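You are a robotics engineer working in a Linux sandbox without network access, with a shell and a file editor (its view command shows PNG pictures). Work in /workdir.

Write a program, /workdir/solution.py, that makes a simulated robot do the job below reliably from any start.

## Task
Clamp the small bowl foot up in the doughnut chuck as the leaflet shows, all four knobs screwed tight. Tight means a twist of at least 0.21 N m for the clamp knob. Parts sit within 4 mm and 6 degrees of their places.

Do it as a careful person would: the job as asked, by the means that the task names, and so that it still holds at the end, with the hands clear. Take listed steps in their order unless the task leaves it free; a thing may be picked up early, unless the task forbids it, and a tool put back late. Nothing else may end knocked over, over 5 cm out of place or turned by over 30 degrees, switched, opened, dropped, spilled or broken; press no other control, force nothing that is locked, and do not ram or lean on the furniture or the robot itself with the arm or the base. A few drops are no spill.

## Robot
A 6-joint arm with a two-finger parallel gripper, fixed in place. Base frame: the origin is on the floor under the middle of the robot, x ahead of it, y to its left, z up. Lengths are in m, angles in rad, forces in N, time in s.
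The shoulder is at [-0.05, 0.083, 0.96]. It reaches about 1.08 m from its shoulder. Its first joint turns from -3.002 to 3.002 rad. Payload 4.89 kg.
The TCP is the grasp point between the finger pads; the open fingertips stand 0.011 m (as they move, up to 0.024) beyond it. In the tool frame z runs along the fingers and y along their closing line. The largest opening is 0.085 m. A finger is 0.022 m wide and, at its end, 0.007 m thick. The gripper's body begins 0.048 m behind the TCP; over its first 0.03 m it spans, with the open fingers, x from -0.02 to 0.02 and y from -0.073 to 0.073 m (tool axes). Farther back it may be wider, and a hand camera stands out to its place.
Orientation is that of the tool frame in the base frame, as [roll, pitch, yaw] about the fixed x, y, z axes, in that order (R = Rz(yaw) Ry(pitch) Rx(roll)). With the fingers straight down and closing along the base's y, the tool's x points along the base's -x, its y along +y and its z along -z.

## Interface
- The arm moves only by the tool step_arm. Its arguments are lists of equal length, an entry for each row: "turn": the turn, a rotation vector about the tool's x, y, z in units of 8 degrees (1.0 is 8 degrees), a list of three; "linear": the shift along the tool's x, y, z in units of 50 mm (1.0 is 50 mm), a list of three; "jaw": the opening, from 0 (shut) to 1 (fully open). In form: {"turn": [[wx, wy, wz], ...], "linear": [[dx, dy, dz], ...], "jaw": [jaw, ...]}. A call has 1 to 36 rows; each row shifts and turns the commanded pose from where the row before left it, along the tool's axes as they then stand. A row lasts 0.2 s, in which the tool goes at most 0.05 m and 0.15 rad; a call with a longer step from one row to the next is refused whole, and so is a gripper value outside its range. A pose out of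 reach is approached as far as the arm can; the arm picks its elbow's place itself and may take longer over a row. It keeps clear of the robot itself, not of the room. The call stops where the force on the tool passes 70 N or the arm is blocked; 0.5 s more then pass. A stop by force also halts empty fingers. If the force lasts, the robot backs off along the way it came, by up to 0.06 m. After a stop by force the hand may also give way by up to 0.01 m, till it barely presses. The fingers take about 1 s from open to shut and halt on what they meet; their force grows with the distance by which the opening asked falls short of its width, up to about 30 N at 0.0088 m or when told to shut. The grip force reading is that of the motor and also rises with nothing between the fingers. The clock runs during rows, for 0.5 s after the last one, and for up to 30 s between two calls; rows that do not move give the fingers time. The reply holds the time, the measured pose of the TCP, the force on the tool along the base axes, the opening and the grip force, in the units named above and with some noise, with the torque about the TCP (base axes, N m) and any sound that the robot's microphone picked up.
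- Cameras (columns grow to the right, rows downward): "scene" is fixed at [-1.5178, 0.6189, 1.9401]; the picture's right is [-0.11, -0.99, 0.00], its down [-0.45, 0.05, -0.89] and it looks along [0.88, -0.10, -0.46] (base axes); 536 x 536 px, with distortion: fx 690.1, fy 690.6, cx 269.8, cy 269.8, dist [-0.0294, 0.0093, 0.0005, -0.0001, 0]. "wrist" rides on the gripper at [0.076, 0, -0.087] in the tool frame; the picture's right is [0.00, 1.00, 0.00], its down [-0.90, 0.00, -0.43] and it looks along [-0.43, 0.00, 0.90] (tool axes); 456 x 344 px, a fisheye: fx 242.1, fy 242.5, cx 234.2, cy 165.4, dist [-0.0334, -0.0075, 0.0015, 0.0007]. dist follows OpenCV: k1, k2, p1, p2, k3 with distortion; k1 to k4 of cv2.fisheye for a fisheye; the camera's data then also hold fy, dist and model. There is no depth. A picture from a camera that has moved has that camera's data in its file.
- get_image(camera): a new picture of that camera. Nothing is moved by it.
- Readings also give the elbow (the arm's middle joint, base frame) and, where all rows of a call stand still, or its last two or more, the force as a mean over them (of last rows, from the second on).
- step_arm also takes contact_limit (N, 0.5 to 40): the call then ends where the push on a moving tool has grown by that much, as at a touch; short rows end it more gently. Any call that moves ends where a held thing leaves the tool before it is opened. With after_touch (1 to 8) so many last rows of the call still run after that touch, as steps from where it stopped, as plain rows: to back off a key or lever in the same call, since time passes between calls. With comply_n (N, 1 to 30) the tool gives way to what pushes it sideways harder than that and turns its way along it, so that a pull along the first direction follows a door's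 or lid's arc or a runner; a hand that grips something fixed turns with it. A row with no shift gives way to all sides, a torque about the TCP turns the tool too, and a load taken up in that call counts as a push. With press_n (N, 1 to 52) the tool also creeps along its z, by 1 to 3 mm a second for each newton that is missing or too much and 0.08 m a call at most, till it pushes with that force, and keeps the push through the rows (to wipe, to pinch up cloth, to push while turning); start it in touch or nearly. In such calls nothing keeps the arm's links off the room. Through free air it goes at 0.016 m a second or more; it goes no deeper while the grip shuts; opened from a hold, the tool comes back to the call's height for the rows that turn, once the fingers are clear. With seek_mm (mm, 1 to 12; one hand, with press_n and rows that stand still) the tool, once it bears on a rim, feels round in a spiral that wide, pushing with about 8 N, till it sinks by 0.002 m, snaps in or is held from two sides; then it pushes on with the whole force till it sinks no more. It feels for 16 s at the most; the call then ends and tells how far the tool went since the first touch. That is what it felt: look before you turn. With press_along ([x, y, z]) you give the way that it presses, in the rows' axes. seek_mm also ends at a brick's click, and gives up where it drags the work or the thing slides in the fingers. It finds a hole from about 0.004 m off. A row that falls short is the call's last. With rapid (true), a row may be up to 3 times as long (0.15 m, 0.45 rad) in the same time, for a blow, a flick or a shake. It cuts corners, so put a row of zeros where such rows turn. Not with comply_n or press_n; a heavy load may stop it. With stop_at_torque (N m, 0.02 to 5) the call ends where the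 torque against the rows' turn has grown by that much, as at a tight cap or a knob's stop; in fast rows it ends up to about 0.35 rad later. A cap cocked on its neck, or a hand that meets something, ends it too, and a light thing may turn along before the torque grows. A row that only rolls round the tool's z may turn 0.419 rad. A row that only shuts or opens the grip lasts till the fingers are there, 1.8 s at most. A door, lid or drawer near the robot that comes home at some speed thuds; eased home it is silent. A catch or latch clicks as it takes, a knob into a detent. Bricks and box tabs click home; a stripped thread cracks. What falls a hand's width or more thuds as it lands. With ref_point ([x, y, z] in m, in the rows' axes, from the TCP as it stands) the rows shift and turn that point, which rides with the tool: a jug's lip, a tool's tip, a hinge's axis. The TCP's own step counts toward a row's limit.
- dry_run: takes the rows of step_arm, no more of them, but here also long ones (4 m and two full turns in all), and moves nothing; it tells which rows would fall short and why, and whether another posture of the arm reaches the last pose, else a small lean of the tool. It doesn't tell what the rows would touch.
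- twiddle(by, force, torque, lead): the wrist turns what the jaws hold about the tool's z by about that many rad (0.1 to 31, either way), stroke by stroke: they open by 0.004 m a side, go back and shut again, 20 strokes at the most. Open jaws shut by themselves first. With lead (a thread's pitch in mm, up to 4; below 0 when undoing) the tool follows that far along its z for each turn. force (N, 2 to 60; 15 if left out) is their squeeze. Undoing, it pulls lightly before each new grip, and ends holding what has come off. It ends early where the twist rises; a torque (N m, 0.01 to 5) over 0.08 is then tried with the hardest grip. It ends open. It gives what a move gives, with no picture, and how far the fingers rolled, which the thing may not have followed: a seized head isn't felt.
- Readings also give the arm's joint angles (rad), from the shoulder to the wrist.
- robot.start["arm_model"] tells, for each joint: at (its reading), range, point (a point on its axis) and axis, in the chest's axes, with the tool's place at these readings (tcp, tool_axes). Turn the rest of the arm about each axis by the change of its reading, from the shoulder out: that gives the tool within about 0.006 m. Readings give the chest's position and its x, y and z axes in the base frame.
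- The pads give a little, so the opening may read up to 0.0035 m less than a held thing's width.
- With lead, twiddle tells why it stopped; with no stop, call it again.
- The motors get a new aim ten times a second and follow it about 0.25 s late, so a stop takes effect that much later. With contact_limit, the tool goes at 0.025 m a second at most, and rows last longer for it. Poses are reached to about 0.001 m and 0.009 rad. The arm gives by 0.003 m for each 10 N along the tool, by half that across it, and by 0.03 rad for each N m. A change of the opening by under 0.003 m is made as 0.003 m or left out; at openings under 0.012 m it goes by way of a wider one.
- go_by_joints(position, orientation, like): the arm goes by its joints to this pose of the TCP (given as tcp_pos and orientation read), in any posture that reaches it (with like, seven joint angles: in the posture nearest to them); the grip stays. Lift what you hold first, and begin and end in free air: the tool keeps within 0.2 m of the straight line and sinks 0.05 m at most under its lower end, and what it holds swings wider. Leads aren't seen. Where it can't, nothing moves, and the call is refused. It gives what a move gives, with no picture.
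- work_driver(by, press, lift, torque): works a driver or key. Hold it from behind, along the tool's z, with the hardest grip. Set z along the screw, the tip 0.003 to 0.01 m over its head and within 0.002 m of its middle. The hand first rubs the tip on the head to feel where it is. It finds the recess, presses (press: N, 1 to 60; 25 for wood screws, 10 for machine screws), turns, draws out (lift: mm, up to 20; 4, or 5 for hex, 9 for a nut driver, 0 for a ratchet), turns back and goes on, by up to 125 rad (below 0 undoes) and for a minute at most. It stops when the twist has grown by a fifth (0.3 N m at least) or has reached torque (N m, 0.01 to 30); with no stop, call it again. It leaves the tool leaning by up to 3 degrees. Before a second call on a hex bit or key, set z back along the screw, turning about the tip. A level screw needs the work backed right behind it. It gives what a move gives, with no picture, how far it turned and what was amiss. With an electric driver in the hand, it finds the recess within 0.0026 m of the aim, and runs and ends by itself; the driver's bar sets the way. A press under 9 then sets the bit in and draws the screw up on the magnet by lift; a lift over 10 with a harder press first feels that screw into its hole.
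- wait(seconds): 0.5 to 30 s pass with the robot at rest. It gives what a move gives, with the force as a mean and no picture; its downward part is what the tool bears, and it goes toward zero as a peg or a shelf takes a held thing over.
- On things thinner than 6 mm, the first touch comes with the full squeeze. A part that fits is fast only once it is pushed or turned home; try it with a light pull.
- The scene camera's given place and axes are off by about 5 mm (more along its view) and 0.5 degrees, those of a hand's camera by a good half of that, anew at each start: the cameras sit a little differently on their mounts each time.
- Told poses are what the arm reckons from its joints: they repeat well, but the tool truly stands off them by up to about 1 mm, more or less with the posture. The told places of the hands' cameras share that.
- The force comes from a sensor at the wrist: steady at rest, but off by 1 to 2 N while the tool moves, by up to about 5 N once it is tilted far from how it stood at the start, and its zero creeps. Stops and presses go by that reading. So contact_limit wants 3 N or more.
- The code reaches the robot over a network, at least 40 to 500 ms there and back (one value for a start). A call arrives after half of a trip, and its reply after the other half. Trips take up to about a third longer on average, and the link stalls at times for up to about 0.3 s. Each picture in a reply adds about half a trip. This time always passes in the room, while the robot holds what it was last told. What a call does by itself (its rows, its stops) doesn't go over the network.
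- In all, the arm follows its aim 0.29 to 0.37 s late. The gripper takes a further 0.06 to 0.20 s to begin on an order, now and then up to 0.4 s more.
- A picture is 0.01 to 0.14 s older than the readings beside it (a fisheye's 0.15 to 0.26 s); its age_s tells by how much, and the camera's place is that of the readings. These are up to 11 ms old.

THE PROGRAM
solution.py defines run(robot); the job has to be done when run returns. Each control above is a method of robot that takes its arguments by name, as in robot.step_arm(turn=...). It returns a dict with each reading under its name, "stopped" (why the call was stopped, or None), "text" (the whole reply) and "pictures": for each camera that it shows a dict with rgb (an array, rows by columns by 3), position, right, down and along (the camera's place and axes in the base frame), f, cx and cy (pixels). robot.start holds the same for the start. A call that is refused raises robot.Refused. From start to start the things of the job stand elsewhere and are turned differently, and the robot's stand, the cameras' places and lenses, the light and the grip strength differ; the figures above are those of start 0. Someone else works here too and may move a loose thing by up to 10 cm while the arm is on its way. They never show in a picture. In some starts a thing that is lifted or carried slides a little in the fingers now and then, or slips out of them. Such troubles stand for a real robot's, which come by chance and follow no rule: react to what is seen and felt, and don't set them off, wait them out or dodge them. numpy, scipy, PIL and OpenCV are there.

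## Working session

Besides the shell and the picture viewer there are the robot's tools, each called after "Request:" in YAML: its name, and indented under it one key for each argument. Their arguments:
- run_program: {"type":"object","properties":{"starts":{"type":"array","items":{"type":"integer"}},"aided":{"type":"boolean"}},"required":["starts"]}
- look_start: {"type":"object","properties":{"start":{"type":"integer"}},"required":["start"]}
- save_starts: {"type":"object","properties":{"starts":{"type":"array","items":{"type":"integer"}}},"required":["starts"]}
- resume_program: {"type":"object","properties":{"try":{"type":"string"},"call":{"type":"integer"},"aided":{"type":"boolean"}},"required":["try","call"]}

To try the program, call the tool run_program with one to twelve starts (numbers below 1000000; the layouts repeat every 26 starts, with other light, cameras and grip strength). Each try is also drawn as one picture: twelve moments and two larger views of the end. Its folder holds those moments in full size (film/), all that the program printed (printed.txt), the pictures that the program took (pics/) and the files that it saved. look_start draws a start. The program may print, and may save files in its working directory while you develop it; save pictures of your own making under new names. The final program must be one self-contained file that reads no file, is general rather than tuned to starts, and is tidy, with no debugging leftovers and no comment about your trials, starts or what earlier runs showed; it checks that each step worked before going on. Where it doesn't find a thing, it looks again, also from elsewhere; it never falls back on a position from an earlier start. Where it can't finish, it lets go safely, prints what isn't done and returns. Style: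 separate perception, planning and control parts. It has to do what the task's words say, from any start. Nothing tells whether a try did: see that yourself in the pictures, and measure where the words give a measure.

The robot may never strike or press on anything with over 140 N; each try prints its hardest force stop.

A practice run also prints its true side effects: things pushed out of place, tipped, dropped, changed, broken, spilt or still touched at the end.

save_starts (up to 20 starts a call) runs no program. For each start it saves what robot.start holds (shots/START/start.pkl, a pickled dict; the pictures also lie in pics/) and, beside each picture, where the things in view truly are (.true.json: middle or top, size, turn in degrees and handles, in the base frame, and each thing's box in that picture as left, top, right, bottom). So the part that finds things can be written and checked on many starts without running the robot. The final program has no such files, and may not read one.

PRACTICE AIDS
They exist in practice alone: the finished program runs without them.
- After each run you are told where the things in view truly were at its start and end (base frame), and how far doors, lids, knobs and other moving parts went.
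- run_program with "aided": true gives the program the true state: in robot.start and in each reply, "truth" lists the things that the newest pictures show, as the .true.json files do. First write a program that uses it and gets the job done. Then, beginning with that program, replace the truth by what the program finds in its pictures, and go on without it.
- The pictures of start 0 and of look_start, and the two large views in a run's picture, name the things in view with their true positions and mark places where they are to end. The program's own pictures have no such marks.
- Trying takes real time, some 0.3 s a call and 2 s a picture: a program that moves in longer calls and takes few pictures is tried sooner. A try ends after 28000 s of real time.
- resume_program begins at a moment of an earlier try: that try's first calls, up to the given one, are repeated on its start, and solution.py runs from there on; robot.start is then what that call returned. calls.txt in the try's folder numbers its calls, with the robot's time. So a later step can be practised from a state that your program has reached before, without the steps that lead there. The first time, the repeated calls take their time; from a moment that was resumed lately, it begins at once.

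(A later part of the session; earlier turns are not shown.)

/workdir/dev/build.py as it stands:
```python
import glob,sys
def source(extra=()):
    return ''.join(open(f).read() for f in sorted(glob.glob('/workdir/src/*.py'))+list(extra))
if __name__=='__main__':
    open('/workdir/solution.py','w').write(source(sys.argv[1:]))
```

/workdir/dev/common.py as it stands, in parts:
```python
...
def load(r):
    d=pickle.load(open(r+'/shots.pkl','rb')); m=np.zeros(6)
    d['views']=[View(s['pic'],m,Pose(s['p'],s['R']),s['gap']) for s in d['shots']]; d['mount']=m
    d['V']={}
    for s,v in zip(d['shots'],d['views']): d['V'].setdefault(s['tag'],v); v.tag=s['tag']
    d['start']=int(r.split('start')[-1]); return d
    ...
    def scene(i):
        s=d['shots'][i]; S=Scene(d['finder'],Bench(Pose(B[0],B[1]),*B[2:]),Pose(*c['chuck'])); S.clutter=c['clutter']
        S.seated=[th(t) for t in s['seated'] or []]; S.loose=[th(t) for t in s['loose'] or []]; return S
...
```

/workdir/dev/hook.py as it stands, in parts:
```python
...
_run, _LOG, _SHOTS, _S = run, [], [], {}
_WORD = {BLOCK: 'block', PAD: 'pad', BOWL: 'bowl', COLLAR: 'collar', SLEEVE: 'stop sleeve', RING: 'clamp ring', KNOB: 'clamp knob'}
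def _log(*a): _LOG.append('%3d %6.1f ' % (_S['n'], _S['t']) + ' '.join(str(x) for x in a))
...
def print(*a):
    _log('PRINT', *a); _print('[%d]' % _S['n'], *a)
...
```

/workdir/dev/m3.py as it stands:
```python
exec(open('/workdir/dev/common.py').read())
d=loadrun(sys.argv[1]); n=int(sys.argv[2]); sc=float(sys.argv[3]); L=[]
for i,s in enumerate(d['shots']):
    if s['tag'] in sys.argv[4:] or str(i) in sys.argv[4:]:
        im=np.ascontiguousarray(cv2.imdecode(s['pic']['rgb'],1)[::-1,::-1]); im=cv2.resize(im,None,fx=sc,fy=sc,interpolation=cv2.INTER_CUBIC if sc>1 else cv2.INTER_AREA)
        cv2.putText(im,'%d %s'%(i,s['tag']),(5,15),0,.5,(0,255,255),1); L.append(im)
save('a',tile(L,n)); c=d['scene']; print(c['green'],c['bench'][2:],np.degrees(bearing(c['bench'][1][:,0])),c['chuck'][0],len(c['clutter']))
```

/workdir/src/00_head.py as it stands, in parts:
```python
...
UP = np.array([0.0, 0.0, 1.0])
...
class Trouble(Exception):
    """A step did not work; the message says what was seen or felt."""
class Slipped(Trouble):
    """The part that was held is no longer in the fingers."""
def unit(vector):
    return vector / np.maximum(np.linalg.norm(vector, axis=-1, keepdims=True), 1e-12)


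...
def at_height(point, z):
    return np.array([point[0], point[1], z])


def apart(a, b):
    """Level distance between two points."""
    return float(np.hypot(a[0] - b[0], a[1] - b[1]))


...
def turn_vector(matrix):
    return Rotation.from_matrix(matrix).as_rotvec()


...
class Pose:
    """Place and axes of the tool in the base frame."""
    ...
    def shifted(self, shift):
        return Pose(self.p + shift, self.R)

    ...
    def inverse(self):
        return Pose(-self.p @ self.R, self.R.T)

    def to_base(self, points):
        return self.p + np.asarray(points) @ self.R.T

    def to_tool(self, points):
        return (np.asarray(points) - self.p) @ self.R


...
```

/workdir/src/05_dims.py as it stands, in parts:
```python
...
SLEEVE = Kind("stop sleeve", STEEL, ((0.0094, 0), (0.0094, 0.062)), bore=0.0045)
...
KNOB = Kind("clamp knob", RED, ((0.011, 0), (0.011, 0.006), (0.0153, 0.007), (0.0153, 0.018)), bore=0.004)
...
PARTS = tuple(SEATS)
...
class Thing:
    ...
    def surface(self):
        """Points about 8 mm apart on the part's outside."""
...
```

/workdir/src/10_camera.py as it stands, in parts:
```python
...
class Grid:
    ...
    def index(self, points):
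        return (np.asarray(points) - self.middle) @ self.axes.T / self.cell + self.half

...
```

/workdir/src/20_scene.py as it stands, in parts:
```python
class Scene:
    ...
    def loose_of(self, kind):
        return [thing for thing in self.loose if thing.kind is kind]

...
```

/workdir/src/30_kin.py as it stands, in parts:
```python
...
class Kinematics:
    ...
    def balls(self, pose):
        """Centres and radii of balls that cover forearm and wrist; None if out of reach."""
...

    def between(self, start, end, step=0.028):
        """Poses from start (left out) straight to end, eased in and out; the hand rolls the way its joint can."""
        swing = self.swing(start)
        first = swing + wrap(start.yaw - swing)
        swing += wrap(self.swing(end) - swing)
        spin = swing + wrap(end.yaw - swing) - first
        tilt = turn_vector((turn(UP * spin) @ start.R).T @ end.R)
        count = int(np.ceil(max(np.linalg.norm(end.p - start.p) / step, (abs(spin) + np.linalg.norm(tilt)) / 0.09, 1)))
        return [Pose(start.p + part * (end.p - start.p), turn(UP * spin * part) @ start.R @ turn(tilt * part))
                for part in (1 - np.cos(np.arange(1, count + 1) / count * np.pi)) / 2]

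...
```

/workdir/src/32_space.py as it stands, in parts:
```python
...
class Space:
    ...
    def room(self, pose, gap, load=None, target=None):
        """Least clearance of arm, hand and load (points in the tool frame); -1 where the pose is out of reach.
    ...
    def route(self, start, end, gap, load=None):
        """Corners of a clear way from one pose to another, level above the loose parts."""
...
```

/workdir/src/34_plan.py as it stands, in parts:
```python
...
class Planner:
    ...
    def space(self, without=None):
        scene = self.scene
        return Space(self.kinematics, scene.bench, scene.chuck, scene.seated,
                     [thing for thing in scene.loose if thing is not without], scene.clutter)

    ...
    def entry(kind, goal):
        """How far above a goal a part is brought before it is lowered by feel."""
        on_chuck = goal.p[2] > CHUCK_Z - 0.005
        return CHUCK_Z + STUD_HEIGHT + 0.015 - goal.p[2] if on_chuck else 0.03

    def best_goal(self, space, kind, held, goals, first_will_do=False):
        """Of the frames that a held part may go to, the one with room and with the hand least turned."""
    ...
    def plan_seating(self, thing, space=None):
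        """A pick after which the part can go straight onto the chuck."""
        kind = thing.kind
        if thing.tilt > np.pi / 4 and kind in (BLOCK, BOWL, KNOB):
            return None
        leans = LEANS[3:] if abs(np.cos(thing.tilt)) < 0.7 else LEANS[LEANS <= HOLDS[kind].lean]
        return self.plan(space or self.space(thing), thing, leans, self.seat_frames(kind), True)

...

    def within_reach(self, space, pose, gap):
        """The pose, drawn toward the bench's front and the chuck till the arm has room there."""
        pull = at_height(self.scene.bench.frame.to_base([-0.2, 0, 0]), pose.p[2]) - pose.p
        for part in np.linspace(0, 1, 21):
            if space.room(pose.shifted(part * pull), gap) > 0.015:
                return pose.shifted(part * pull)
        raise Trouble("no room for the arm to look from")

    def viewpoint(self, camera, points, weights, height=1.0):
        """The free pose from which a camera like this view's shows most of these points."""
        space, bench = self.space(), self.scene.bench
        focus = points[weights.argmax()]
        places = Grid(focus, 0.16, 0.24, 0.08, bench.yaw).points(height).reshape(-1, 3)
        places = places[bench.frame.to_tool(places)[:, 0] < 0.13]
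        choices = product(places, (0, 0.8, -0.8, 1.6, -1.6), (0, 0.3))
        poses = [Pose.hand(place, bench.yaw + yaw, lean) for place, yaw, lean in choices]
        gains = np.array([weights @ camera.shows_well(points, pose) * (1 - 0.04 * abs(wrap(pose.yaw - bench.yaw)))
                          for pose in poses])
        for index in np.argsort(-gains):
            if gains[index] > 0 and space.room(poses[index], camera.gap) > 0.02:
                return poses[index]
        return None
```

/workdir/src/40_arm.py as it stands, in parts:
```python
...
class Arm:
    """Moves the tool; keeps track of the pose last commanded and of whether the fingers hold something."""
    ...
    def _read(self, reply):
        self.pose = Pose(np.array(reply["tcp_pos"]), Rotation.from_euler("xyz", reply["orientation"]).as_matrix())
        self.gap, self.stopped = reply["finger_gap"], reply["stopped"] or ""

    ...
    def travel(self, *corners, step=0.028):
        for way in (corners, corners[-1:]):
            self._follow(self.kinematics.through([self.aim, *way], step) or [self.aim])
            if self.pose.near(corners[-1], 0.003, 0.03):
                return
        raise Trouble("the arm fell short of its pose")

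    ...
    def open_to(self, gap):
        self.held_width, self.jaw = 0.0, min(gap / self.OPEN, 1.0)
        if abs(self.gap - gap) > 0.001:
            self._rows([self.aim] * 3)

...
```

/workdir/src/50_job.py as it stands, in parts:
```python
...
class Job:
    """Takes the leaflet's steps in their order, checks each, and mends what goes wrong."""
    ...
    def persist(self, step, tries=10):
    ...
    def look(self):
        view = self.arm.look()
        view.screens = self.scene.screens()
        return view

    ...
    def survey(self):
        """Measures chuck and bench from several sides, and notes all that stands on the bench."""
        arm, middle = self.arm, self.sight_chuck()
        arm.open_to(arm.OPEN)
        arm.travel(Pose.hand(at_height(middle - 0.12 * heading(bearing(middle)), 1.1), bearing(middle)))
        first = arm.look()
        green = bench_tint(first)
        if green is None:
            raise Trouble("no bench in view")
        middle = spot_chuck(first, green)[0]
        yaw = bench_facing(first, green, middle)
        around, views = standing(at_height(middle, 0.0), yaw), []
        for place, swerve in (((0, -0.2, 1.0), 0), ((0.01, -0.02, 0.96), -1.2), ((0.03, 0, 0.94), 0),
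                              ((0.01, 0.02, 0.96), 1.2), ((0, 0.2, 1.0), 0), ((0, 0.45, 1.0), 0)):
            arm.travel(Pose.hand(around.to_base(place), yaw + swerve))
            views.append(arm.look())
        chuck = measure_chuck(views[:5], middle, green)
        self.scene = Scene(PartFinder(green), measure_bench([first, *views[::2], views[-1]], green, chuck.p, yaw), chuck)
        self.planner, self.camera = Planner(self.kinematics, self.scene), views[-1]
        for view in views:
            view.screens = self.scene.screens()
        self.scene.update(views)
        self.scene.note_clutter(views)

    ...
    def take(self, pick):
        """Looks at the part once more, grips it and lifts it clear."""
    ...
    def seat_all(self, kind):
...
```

```bash
cd /workdir && export OMP_NUM_THREADS=1 OPENBLAS_NUM_THREADS=1; awk '$1>=14 && $1<=34' runs/023_start61/log.txt | cut -c1-170; echo; awk '($1>=84 && $1<=94) || ($1>=112 && $1<=122)' runs/023_start59/log.txt | cut -c1-170; python3 dev/m3.py 023_start61 3 1.0 8 9 10 11 12 13
```

```text
 14   27.9 LOOK 6 survey
 14   27.9 SURVEY [ 0.5168 -0.5858  0.7959] [ 0.0019  0.0003 -0.005  -0.0049 -0.0044  0.0066] missing ['clamp knob']
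 15   38.8    step 24  [ 0.3903 -0.6714  1.0001] gap 0.0853 F [-0.2  0.6  0.5]    
 16   38.8 LOOK 7 search
 16   38.8 TAKE centring block [ 0.165 -0.251  0.02 ] tilt 0 lean 12 yaw -15 seats True cost -0.0026
 17   45.0    step 15  [ 0.4488 -0.8649  0.864 ] gap 0.0853 F [0.2 0.8 1.1]    
 18   47.0    step 3  [ 0.4488 -0.8649  0.8641] gap 0.0439 F [0.3 1.  0.7]    
 19   47.0 LOOK 8 take
 19   47.0 ADJ None fit-true [-0.5 -0.2  0. ] tilt 0 yaw 168.0
 19   47.0 PRINT Trying again: the centring block is not where it was, or something has come in its way.
 19   47.0 TAKE centring block [ 0.166 -0.251  0.02 ] tilt 0 lean 24 yaw -0 seats True cost -0.0002
 20   50.4    step 9  [ 0.4342 -0.8571  0.8601] gap 0.0439 F [0.4 0.6 0.1]    
 21   50.4 LOOK 9 take
 21   50.4 ADJ [-1.4  0.8  0. ] fit-true [-1.9  0.6  0. ] tilt 0 yaw 168.0
 22   52.4    step 3  [ 0.4327 -0.8557  0.86  ] gap 0.0439 F [0.2 1.  0.4]    
 23   56.8    step 18 {'contact_limit': 6} [ 0.4529 -0.8757  0.7958] gap 0.0439 F [0.3 0.7 0.4]    
 24   58.9    step 3  [ 0.4529 -0.8756  0.7959] gap 0.0317 F [0.2 0.8 1.2]    
 25   60.9    step 6 {'contact_limit': 15} [ 0.4534 -0.8759  0.8165] gap 0.0317 F [ 0.6  1.1 -1.1]    
 26   62.7    step 5  [ 0.4534 -0.8758  0.8663] gap 0.0317 F [ 0.6  1.  -0.7]    
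 27   62.7 LOOK 10 check_load
 27   62.7 HELD centring block moved [-0.7 -0.5  0.9] hits 23 share 0.74 tilt 1.8 yaw -0.8 fit-true [-1.2  0.2 -0.1] tilt 0 yaw 168.0
 28   67.8    step 21  [ 0.5108 -0.5791  0.9897] gap 0.0000 F [0.1 0.6 0.3] in row 18: the held thing left the tool; the commanded pose is now    
 28   67.8 PRINT Trying again: the part left the fingers.
 29   70.6    step 9  [ 0.4456 -0.5864  1.0002] gap 0.0000 F [-0.2  0.1  0.5]    
 30   73.2    step 3  [ 0.4457 -0.5863  1.0001] gap 0.0853 F [ 0.4 -0.1  0.6]    
 31   73.2 LOOK 11 search
 32   77.9    step 12  [ 0.6717 -0.4715  1.0001] gap 0.0853 F [-0.1 -0.1  0.2]    
 33   77.9 LOOK 12 search
 34   83.9    step 20  [ 0.3904 -0.7565  0.9995] gap 0.0853 F [-0.3  0.4  0.6]    

 84  223.2    step 3  [0.2565 0.8271 0.8379] gap 0.0352 F [-0.2 -0.7  0.4]    
 85  227.8    step 18 {'contact_limit': 6} [0.2567 0.827  0.7672] gap 0.0352 F [ 0.1 -0.5  0.3]    
 86  229.8    step 3  [0.2567 0.827  0.7673] gap 0.0228 F [ 0.1 -0.6  0.5]    
 87  232.0    step 6 {'contact_limit': 15} [0.2569 0.8269 0.7874] gap 0.0228 F [-0.2  0.1 -0.1]    
 88  234.0    step 5  [0.2569 0.8269 0.8372] gap 0.0228 F [ 0.1 -0.1  0.1]    
 89  234.0 LOOK 23 check_load
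 89  234.0 HELD cork collar moved [1.6 2.5 0.5] hits 53 share 0.73 tilt 0.0 yaw -0.0 fit-true [-1.2  0.8 -0.6] tilt 0 yaw -139.0
 90  239.2    step 29  [0.3968 0.634  0.9624] gap 0.0000 F [-0.2 -0.4  0. ] in row 15: the held thing left the tool; the commanded pose is now    
 90  239.2 PRINT Trying again: the part left the fingers.
 91  241.9    step 8  [0.3244 0.7101 0.9992] gap 0.0000 F [-0.1 -0.4 -0.2]    
 92  244.6    step 3  [0.3243 0.7101 0.9993] gap 0.0852 F [ 0.2 -0.3 -0.1]    
 93  244.6 LOOK 24 search
 93  244.6 TAKE cork collar [-0.007  0.438  0.004] tilt 0 lean 0 yaw 0 seats True cost -0.0100
 94  249.9    step 13  [0.2127 0.7408 0.8382] gap 0.0852 F [-0.2 -0.1  0. ]    
112  291.0    step 3  [0.6507 0.1681 0.8743] gap 0.0299 F [ 0.  -0.3  0.6]    
113  291.0 LOOK 29 take
113  291.0 ADJ [-0.9  0.1  0. ] fit-true [-1.2  0.1  0. ] tilt 0 yaw -46.0
114  293.4    step 3  [0.6498 0.1683 0.8744] gap 0.0299 F [ 0.3 -0.2  0.7]    
115  298.0    step 18 {'contact_limit': 6} [0.6501 0.1683 0.8044] gap 0.0299 F [ 0.1 -0.5  0.2]    
116  300.0    step 3  [0.6502 0.1683 0.8042] gap 0.0189 F [ 0.  -0.2  0.3]    
117  302.2    step 6 {'contact_limit': 15} [0.6504 0.1681 0.8244] gap 0.0189 F [ 0.  -0.3 -0.6]    
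118  303.7    step 5  [0.65   0.1682 0.8739] gap 0.0000 F [-0.1 -0.2  0. ] in row 5: the held thing left the tool; the commanded pose is now t   
118  303.7 PRINT Trying again: the part left the fingers.
119  306.8    step 10  [0.6044 0.2277 0.9996] gap 0.0000 F [ 0.1 -0.7  0. ]    
120  309.7    step 3  [0.6045 0.2276 0.9996] gap 0.0852 F [-0.1 -0.7  0.2]    
121  309.7 LOOK 30 search
121  309.7 TAKE stop sleeve [-0.1   -0.24   0.031] tilt 0 lean 0 yaw 0 seats True cost -0.0100
122  315.3    step 10  [0.647  0.1709 0.8753] gap 0.0852 F [-0.3  0.   0.4]    
[-0.0768 -0.1182  4.7181] (array([-0.2  , -0.395]), array([0.27 , 0.985]), [(np.float64(0.14000000000000004), np.float64(-0.17500000000000004), np.float64(0.26499999999999996)), (np.float64(0.15000000000000005), np.float64(0.6400000000000001), np.float64(0.9450000000000002))]) -44.641185257901334 [ 0.5168 -0.5858  0.7959] 9
```

View /workdir/view/a.png

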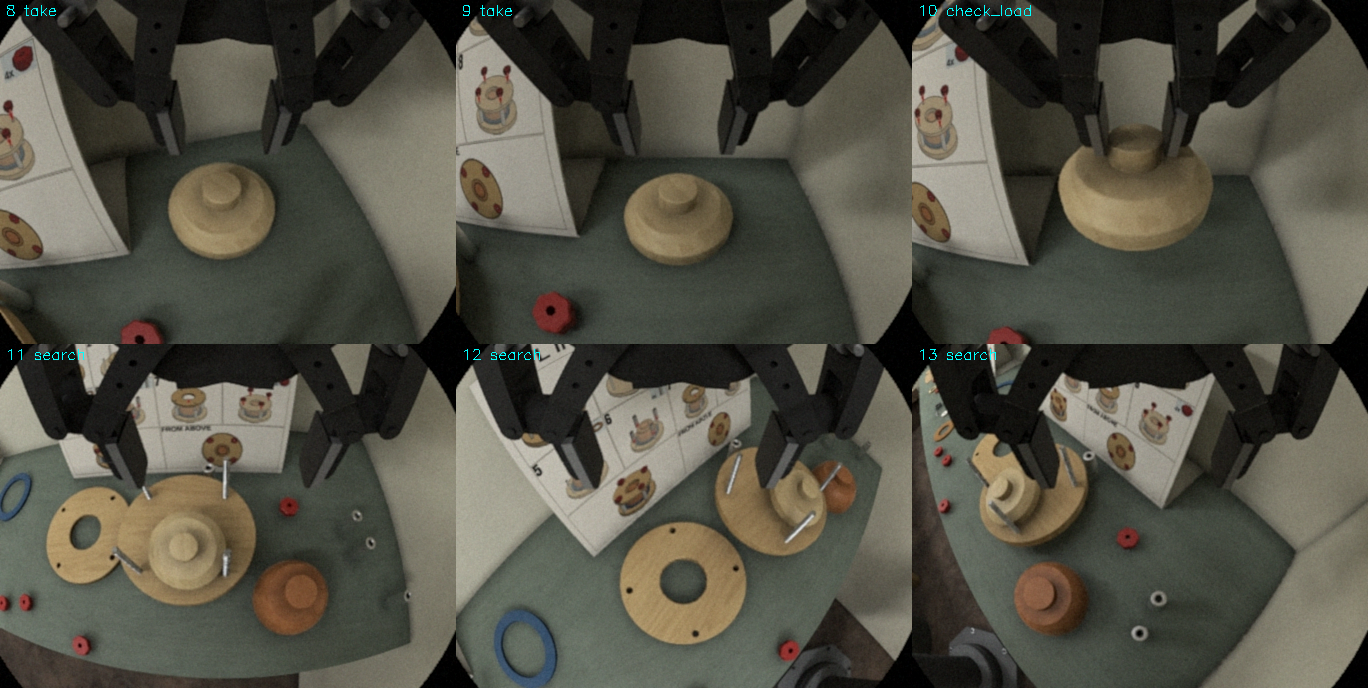

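```bash
cd /workdir && export OMP_NUM_THREADS=1 OPENBLAS_NUM_THREADS=1; awk '$1>=166' runs/023_start57/log.txt | cut -c1-150; echo; cat runs/023_start62/log.txt | tail -6| cut -c1-170; python3 dev/m3.py 023_start57 3 1.0 45 46 47 48 49 50
```

```text
166  400.7 LOOK 46 check_load
166  400.7 HELD stop sleeve moved [ 0.  0. -0.] hits 0 share 0.00 tilt 0.0 yaw -0.0 fit-true [ 4.1  1.7 19. ] tilt 0 yaw -158.0
167  406.9    step 27  [0.7833 0.3286 0.9513] gap 0.0188 F [ 1.9 -1.   2.2]    
168  406.9 LOOK 47 check_load
168  406.9 HELD stop sleeve moved [ 7.9 -2.2 11.4] hits 12 share 0.32 tilt 0.4 yaw 105.1 fit-true [-5.7  7.1  4.5] tilt 9 yaw -53.0
169  408.4    step 3  [0.7835 0.3287 0.9527] gap 0.0188 F [ 1.9 -0.9  1.7]    
170  409.6    step 3  [0.7825 0.3285 0.9526] gap 0.0188 F [ 2.5 -1.3  2. ]    
171  412.6    step 26 {'contact_limit': 4} [0.7827 0.3279 0.914 ] gap 0.0188 F [ 1.4 -0.4  2. ] in row 12: the force on the tool changed by as much as
172  414.1    step 17 {'contact_limit': 6} [0.7843 0.3272 0.9091] gap 0.0188 F [ 2.9 -1.8  2.5] in row 4: the force on the tool changed by as much as 
172  414.1 LOWER False 55.3 mm
173  422.8    step 2 {'press_n': 8, 'seek_mm': 4} [0.7925 0.3222 0.8364] gap 0.0188 F [ 3.4 -1.4  5.8]  M [-0.17, -0.08, -0.04] ints allow a turn abou
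174  424.1    step 3 {'contact_limit': 4} [0.7909 0.3225 0.8471] gap 0.0188 F [ 0.9 -0.4  1.5]    
175  425.1    step 2 {'contact_limit': 4.0} [0.7911 0.3224 0.8387] gap 0.0188 F [1.7 0.2 2. ]    
175  425.1 LOWER False -14.6 mm
176  431.6    step 29 {'contact_limit': 15} [0.7917 0.321  0.9528] gap 0.0188 F [ 0.8 -0.5  1.5]    
177  431.6 LOOK 48 check_load
177  431.6 HELD stop sleeve moved [2.6 1.1 3.5] hits 9 share 0.21 tilt 1.6 yaw 105.6 fit-true [-17.2  13.9   9.1] tilt 35 yaw -51.0
178  433.2    step 4  [0.7818 0.3276 0.9518] gap 0.0188 F [ 0.8 -1.   2.1]    
179  434.5    step 3  [0.7829 0.3284 0.9518] gap 0.0188 F [ 0.3 -1.8  1.7]    
180  437.6    step 26 {'contact_limit': 4} [0.7829 0.3277 0.9093] gap 0.0188 F [ 2.  -1.6  2.1] in row 13: the force on the tool changed by as much as
181  438.8    step 16 {'contact_limit': 6} [0.7839 0.327  0.9078] gap 0.0188 F [ 2.6 -1.7  2.6] in row 3: the force on the tool changed by as much as 
181  438.8 LOWER False 54.2 mm
182  447.5    step 2 {'press_n': 8, 'seek_mm': 4} [0.793  0.3219 0.8323] gap 0.0188 F [ 4.5 -2.3  7. ]  M [-0.13, 0.0, -0.04] oints allow a turn about
183  449.1    step 5 {'contact_limit': 4} [0.7908 0.3224 0.8458] gap 0.0188 F [ 1.  -1.1  1.1]    
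184  450.2    step 2 {'contact_limit': 4.0} [0.791  0.3225 0.8384] gap 0.0188 F [ 1.1 -0.8  1.7]    
184  450.2 LOWER False -15.0 mm
185  456.6    step 29 {'contact_limit': 15} [0.7913 0.3204 0.9525] gap 0.0188 F [ 0.5 -0.7  1.3]    
186  456.6 LOOK 49 check_load
186  456.6 HELD stop sleeve moved [3.4 2.5 4.6] hits 10 share 0.26 tilt 1.3 yaw 104.9 fit-true [-19.2  14.5   6.3] tilt 41 yaw -50.0
187  458.3    step 4  [0.7808 0.3276 0.951 ] gap 0.0188 F [ 0.9 -1.2  1.3]    
188  459.5    step 3  [0.7815 0.3284 0.9509] gap 0.0188 F [ 1.8 -0.6  1.4]    
189  460.8    step 3  [0.7828 0.3284 0.9509] gap 0.0188 F [ 1.7 -0.8  1.4]    
190  463.9    step 26 {'contact_limit': 4} [0.7837 0.3284 0.9087] gap 0.0188 F [ 1.  -0.9  1.7] in row 13: the force on the tool changed by as much as
191  465.1    step 15 {'contact_limit': 6} [0.7842 0.3282 0.9076] gap 0.0188 F [ 2.7 -1.8  2.9] in row 3: the force on the tool changed by as much as 
191  465.1 LOWER False 53.9 mm
192  475.4    step 2 {'press_n': 8, 'seek_mm': 4} [0.7967 0.3228 0.8278] gap 0.0188 F [ 4.5 -1.   5.3]  M [0.0, -0.01, -0.08] oints allow a turn about
193  477.3    step 6 {'contact_limit': 4} [0.7956 0.3236 0.848 ] gap 0.0188 F [ 0.8 -0.7  2.9]    
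194  478.3    step 2 {'contact_limit': 4.0} [0.7954 0.3234 0.84  ] gap 0.0188 F [ 0.8 -0.5  1.6]    
194  478.3 LOWER False -13.9 mm
195  484.8    step 29 {'contact_limit': 15} [0.7961 0.3237 0.9523] gap 0.0188 F [ 0.8 -1.   0.9]    
196  484.8 LOOK 50 check_load
196  484.8 HELD stop sleeve moved [ 8.  -0.1 11.6] hits 15 share 0.37 tilt 1.0 yaw 105.4 fit-true [-16.9  16.2  -1.8] tilt 37 yaw -49.0
197  486.5    step 4  [0.7824 0.3293 0.9516] gap 0.0188 F [ 1.6 -0.1  1.8]    
198  487.8    step 3  [0.7824 0.3293 0.9516] gap 0.0188 F [1.3 0.1 1.7]    
199  489.1    step 3  [0.7835 0.3291 0.9512] gap 0.0188 F [ 1.6 -0.4  1.5]    
200  490.3    step 3  [0.7824 0.3293 0.9518] gap 0.0188 F [ 1.1 -0.2  1.3]    
201  493.6    step 26 {'contact_limit': 4} [0.7837 0.3283 0.908 ] gap 0.0188 F [ 2.  -1.7  2.5] in row 14: the force on the tool changed by as much as
202  494.7    step 15 {'contact_limit': 6} [0.7838 0.3283 0.9077] gap 0.0188 F [ 3.5 -1.7  3.5] in row 3: the force on the tool changed by as much as 
202  494.7 LOWER False 54.0 mm
203  503.4    step 2 {'press_n': 8, 'seek_mm': 4} [0.7925 0.3228 0.8335] gap 0.0188 F [ 3.8 -1.3  6.6]  M [-0.07, -0.09, -0.09] oints allow a turn abo
204  504.9    step 4 {'contact_limit': 4} [0.7906 0.3238 0.8465] gap 0.0188 F [ 1.5 -0.8  1.5]    
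205  505.9    step 2 {'contact_limit': 4.0} [0.7905 0.3238 0.8384] gap 0.0188 F [ 1.  -0.6  1.6]    
205  505.9 LOWER False -15.1 mm
206  512.6    step 29 {'contact_limit': 15} [0.7917 0.3253 0.9525] gap 0.0188 F [ 0.7 -0.4  1.3]    
206  512.6 PRINT Trying again: the stop sleeve does not go onto its seat.
207  518.2    step 22  [0.82   0.254  0.8265] gap 0.0188 F [-0.4  0.6  1. ]    
208  520.2    step 9 {'contact_limit': 4} [0.8207 0.2545 0.8071] gap 0.0188 F [-0.3  0.9  0.8] in row 7: the force on the tool changed by as much as w
209  521.6    step 4 {'contact_limit': 6} [0.8205 0.254  0.7939] gap 0.0188 F [-0.2  1.3  2.2]    
210  522.7    step 2 {'contact_limit': 4.0} [0.8204 0.2539 0.7851] gap 0.0188 F [0.  1.4 2.1]    
210  522.7 LOWER False -12.7 mm
211  524.5    step 6 {'contact_limit': 15} [0.8205 0.254  0.805 ] gap 0.0188 F [0.1 1.1 1.2]    
211  524.5 PRINT Trying elsewhere: the stop sleeve did not come down on the bench.
212  527.7    step 10  [0.7853 0.2018 0.8284] gap 0.0188 F [-0.6  1.2  1.1]    
213  530.2    step 9 {'contact_limit': 4} [0.7847 0.2019 0.7931] gap 0.0188 F [-1.1  1.8  0. ]    
214  531.2    step 2 {'contact_limit': 4.0} [0.7847 0.2017 0.7855] gap 0.0188 F [-0.9  1.3  1. ]    
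214  531.2 LOWER False -12.4 mm
215  533.2    step 6 {'contact_limit': 15} [0.7851 0.2018 0.8044] gap 0.0188 F [-1.4  1.5  0. ]    
215  533.2 PRINT Trying elsewhere: the stop sleeve did not come down on the bench.
216  536.1    step 9  [0.8377 0.1918 0.8278] gap 0.0188 F [-1.   2.1  0.5]    
217  538.6    step 9 {'contact_limit': 4} [0.8378 0.1919 0.7936] gap 0.0188 F [-0.3  2.1  0.2]    
218  539.6    step 2 {'contact_limit': 4.0} [0.838  0.1918 0.7854] gap 0.0188 F [-0.3  1.   0.6]    
218  539.6 LOWER False -12.5 mm
219  541.5    step 6 {'contact_limit': 15} [0.838  0.192  0.8049] gap 0.0188 F [-0.2  1.   0.7]    
219  541.5 PRINT Trying elsewhere: the stop sleeve did not come down on the bench.
219  541.5 PRINT Stopped: no place to put the stop sleeve down. Not done: stop sleeve, clamp ring, clamp knob.

 10   19.5 LOOK 4 survey
 11   23.6    step 16  [ 0.8009 -0.372   1.0001] gap 0.0851 F [ 0.   0.  -0.7]    
 12   23.6 LOOK 5 survey
 13   25.6    step 11  [ 0.8945 -0.2748  0.9998] gap 0.0851 F [ 0.1 -0.3 -0.7]    
 14   26.5    step 7  [ 0.8972 -0.2701  0.9995] gap 0.0851 F [-0.3  0.  -0.4]    
 14   26.5 PRINT Stopped: the arm fell short of its pose. Not done: centring block, rim pad, bowl, cork collar, stop sleeve, clamp ring, clamp knob.
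[-0.0212 -0.1784  4.8026] (array([-0.2  , -0.395]), array([0.27 , 0.985]), [(np.float64(0.145), np.float64(-0.17), np.float64(0.27)), (np.float64(0.14999999999999994), np.float64(0.635), np.float64(0.9450000000000002))]) 45.23193993315662 [0.6911 0.3409 0.7959] 9
```

View /workdir/view/a.png

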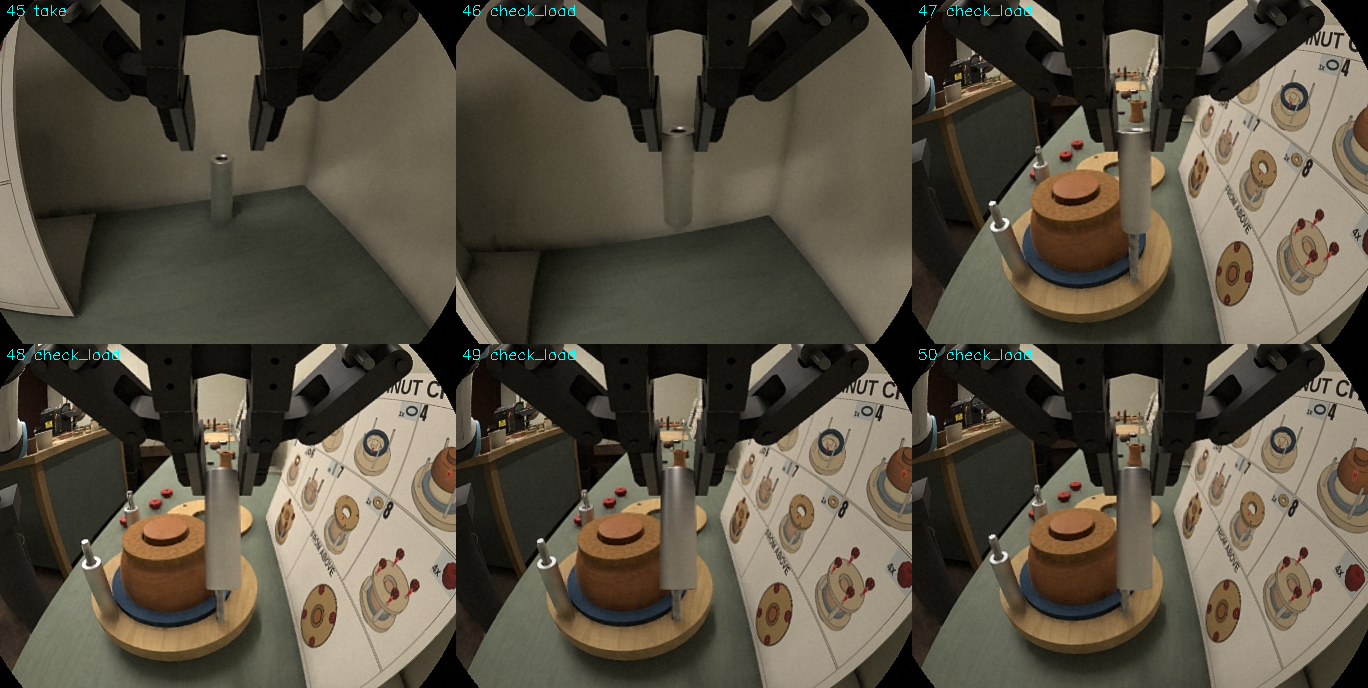

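```bash
cd /workdir && export OMP_NUM_THREADS=1 OPENBLAS_NUM_THREADS=1; awk '$1>=157 && $1<=166' runs/023_start57/log.txt | cut -c1-150; grep -E "HELD" runs/023_start5[6-9]/log.txt runs/023_start60/log.txt | awk '{ if ($0 ~ /share 0\.[0-4]/) print }' | cut -c6-170 | head -40
```

```text
157  378.9    step 3  [0.6095 0.3381 0.8602] gap 0.0308 F [-0.8  0.5  0.6]    
158  384.6    step 25 {'contact_limit': 10} [0.6092 0.3378 0.9575] gap 0.0308 F [-0.1  0.3 -0.2]    
158  384.6 TAKE stop sleeve [ 0.23  -0.284  0.031] tilt 0 lean 35 yaw -15 seats True cost 0.0072
159  389.6    step 21  [1.0049 0.2746 0.8554] gap 0.0308 F [-1.4  1.8  0.9]    
160  389.6 LOOK 45 take
160  389.6 ADJ [1.4 0.8 0. ] fit-true [0.2 0.8 0. ] tilt 0 yaw -158.0
161  391.2    step 3  [1.0061 0.2755 0.8555] gap 0.0308 F [-1.6  1.9  1.2]    
162  395.5    step 18 {'contact_limit': 6} [1.0412 0.2959 0.7977] gap 0.0308 F [-1.8  1.6  0.1]    
163  397.1    step 3  [1.0412 0.2958 0.7978] gap 0.0188 F [-1.2  1.4  0.3]    
164  399.0    step 6 {'contact_limit': 15} [1.0409 0.2957 0.8175] gap 0.0188 F [-1.   1.8  0.5]    
165  400.7    step 5  [1.0411 0.2957 0.8678] gap 0.0188 F [-1.2  1.6 -0.8]    
166  400.7 LOOK 46 check_load
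166  400.7 HELD stop sleeve moved [ 0.  0. -0.] hits 0 share 0.00 tilt 0.0 yaw -0.0 fit-true [ 4.1  1.7 19. ] tilt 0 yaw -158.0
023_start56/log.txt:147  352.6 HELD stop sleeve moved [-0.3  3.7 -0.5] hits 10 share 0.26 tilt 0.0 yaw 0.0 fit-true [-2.4  2.9  0.6] tilt 0 yaw -24.0
023_start56/log.txt:149  359.1 HELD stop sleeve moved [-0.1 -0.6 -0.1] hits 12 share 0.27 tilt 0.3 yaw -105.0 fit-true [ 0.3 -1.5 -0.2] tilt 0 yaw -129.0
023_start57/log.txt:139  325.6 HELD stop sleeve moved [-0.   0.1 -0.8] hits 16 share 0.48 tilt 0.2 yaw 30.2 fit-true [-0.2 -0.1  0.5] tilt 0 yaw -5.0
023_start57/log.txt:166  400.7 HELD stop sleeve moved [ 0.  0. -0.] hits 0 share 0.00 tilt 0.0 yaw -0.0 fit-true [ 4.1  1.7 19. ] tilt 0 yaw -158.0
023_start57/log.txt:168  406.9 HELD stop sleeve moved [ 7.9 -2.2 11.4] hits 12 share 0.32 tilt 0.4 yaw 105.1 fit-true [-5.7  7.1  4.5] tilt 9 yaw -53.0
023_start57/log.txt:177  431.6 HELD stop sleeve moved [2.6 1.1 3.5] hits 9 share 0.21 tilt 1.6 yaw 105.6 fit-true [-17.2  13.9   9.1] tilt 35 yaw -51.0
023_start57/log.txt:186  456.6 HELD stop sleeve moved [3.4 2.5 4.6] hits 10 share 0.26 tilt 1.3 yaw 104.9 fit-true [-19.2  14.5   6.3] tilt 41 yaw -50.0
023_start57/log.txt:196  484.8 HELD stop sleeve moved [ 8.  -0.1 11.6] hits 15 share 0.37 tilt 1.0 yaw 105.4 fit-true [-16.9  16.2  -1.8] tilt 37 yaw -49.0
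023_start58/log.txt:112  276.7 HELD stop sleeve moved [0.  0.3 0.1] hits 10 share 0.32 tilt 0.2 yaw 29.9 fit-true [-0.4 -0.4  0.2] tilt 0 yaw -78.0
023_start59/log.txt:144  371.9 HELD stop sleeve moved [-0.2  1.2 -0.7] hits 18 share 0.49 tilt 0.0 yaw 0.0 fit-true [-1.7  0.8  0.2] tilt 1 yaw 46.0
023_start59/log.txt:160  420.8 HELD stop sleeve moved [-0.1  1.4 -0.6] hits 11 share 0.31 tilt 0.2 yaw 74.9 fit-true [-2.9 -0.3  1.6] tilt 0 yaw 129.0
023_start59/log.txt:176  463.6 HELD stop sleeve moved [-0.1 -0.2 -0.5] hits 13 share 0.35 tilt 0.1 yaw 14.7 fit-true [-2.   0.5  1.2] tilt 2 yaw -132.0
023_start60/log.txt: 96  213.3 HELD stop sleeve moved [-0.  -0.8  0.2] hits 10 share 0.32 tilt 0.1 yaw 30.0 fit-true [0.6 1.  0.1] tilt 1 yaw -65.0
023_start60/log.txt:110  246.3 HELD stop sleeve moved [ 0.  -0.4 -0.9] hits 14 share 0.44 tilt 0.3 yaw 30.0 fit-true [0.9 0.9 1.4] tilt 1 yaw -15.0
```

```bash
cd /workdir && python3 - <<'E'
p='src/50_job.py'; s=open(p).read()
s=s.replace("""            arm.travel(Pose.hand(around.to_base(place), yaw + swerve))
""","""            arm.travel(self.kinematics.within_reach(Pose.hand(around.to_base(place), yaw + swerve)))
""")
open(p,'w').write(s)
p='src/34_plan.py'; s=open(p).read()
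i=s.index("    def within_reach"); j=s.index("    def viewpoint")
s=s[:i]+s[j:]
open(p,'w').write(s)
p='src/30_kin.py'; s=open(p).read()
s=s.replace('''    def between(self''','''    def within_reach(self, pose):
        """The pose, drawn toward the shoulder as far as is needed to reach it with ease."""
        inward = unit(at_height(self.shoulder - pose.p, 0.0))
        for pull in np.arange(0, 0.3, 0.01):
            if self.balls(pose.shifted((pull - 0.02) * inward)):
                return pose.shifted(pull * inward)
        raise Trouble("the arm can't reach where it has to look from")

    def between(self''')
open(p,'w').write(s)
E
cat > dev/drop.py <<'E'

_INJ = dict(at=None)
_rng = np.random.default_rng(int(abs(np.sum(0))))
def _inject_rows(s, poses, **o):
    if _INJ['at'] is not None and s.held_width and not o:
        last = s.aim; jaws = []; hit = False
        for k, p in enumerate(poses):
            _INJ['at'] -= np.linalg.norm(p.p - last.p); last = p
            if _INJ['at'] < 0:
                poses = poses[:k + 4]; turns, shifts, last = [], [], s.aim
                for pose in poses:
                    turns.append((turn_vector(last.R.T @ pose.R) / np.radians(8)).tolist()); shifts.append((last.to_tool(pose.p) / 0.05).tolist()); last = pose
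                jaws = [0.0] * k + [min((s.held_width + 0.015) / 0.085, 1)] * (len(poses) - k)
                s._read(s.robot.step_arm(turn=turns, linear=shifts, jaw=jaws)); s.aim = s.pose
                s.jaw = jaws[-1]; s.held_width = 0; _INJ['at'] = None; _rows0(s, [s.aim] * 4)
                _log('INJECTED'); raise Slipped('injected slip')
    return _rows0(s, poses, **o)
_rows0 = Arm._rows; Arm._rows = _inject_rows
E
cat > dev/collect.py <<'E'

def _do(s):
    rng = np.random.default_rng(int(abs(s.start['tcp_pos'][0] * 1e4) + np.asarray(s.start['pictures']['wrist']['rgb']).sum()) % 100000)
    s.survey(); s.persist(s.clear_chuck_side, 2)
    k = int(rng.choice([0, 0, 1, 2, 3, 4, 4, 5, 5])); print('k', k)
    for kind in PARTS[:k]: s.persist(lambda: s.seat_all(kind), 2)
    for kind in PARTS[k:]:
        for thing in list(s.scene.loose_of(kind)):
            try:
                pick = s.planner.plan_seating(thing)
                if not pick: continue
                s.take(pick)
                goals = list(pick.goals)
                if kind in (SLEEVE, KNOB): q = int(rng.integers(len(goals) // 24)); goals = goals[24 * q:24 * q + 24]
                goal = s.planner.best_goal(s.planner.space(), kind, s.load.frame, goals) or goals[0]
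                end = (goal @ s.load.frame.inverse()).shifted(UP * s.planner.entry(kind, goal))
                way = s.planner.space().route(s.arm.aim, end, s.arm.gap, s.load.surface())
                total = np.linalg.norm(np.diff([p.p for p in way], axis=0), axis=1).sum()
                _INJ['at'] = total - (rng.uniform(0.002, min(total, 0.1 + kind.radius)) if rng.random() < 0.6 else rng.uniform(0.002, total))
                s.arm.travel(*way[1:])
            except Slipped:
                place = s.arm.pose.to_base(s.load.middle); s.load = None
                _log('DROP', kind.name, np.round(s.scene.bench.frame.to_tool(place), 3))
                s.arm.travel(Pose(at_height(s.arm.aim.p, max(1.02, s.arm.aim.p[2])), s.arm.aim.R)); s.arm.open_to(s.arm.OPEN)
                for swerve, lean in ((0, 0.3), (-1.5, 0.2), (1.5, 0.2), (0, -0.3)):
                    hand = Pose.hand([0, 0, 0], s.scene.bench.yaw + swerve, lean); axis = hand.R @ [-0.43, 0, 0.9]
                    eye = at_height(place, 0.8) - axis * (1.085 - 0.8) / -axis[2]
                    pose = s.kinematics.within_reach(hand.shifted(eye - hand.R @ [0.076, 0, -0.087]))
                    if s.planner.space().room(pose, 0.085) > 0.01:
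                        s.arm.travel(pose); _dropview(s)
                for t in _S['truth']:
                    if _WORD[kind] in t['name'] and all(np.linalg.norm(q.middle - t['centre']) > 0.004 for q in s.scene.loose + s.scene.seated) and all(apart(c[0], t['centre']) > 0.002 for c in s.scene.clutter):
                        _log('FELL', kind.name, np.round(s.scene.bench.frame.to_tool(t['centre']), 3), 'tilt', t['tilt'])
                        s.scene.clutter.append((at_height(t['centre'], 0.74), min(kind.radius, 0.03), t['centre'][2] - 0.73))
            except Trouble as e:
                print('trouble', e); _INJ['at'] = None
                if s.load: s.arm.open_to(s.arm.OPEN); s.load = None
def _dropview(s): s.look()
Job.do = _do
E
python3 dev/build.py dev/hook.py dev/drop.py dev/collect.py; python3 -c "import solution"; python3 - <<'E'
import pickle
d=pickle.load(open('/workdir/runs/023_start57/shots.pkl','rb'))
print([t for t in d['shots'][49]['truth'] if 'sleeve' in t['name']][:2])
E
```

```text
[{'name': 'stop sleeve', 'centre': [0.692, 0.261, 0.827], 'size': [0.019, 0.019, 0.062], 'yaw': -154.0, 'tilt': 0, 'foot_top_z': [0.796, 0.858]}, {'name': 'stop sleeve', 'centre': [0.691, 0.42, 0.827], 'size': [0.019, 0.019, 0.062], 'yaw': -5.0, 'tilt': 0, 'foot_top_z': [0.796, 0.858]}]
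```

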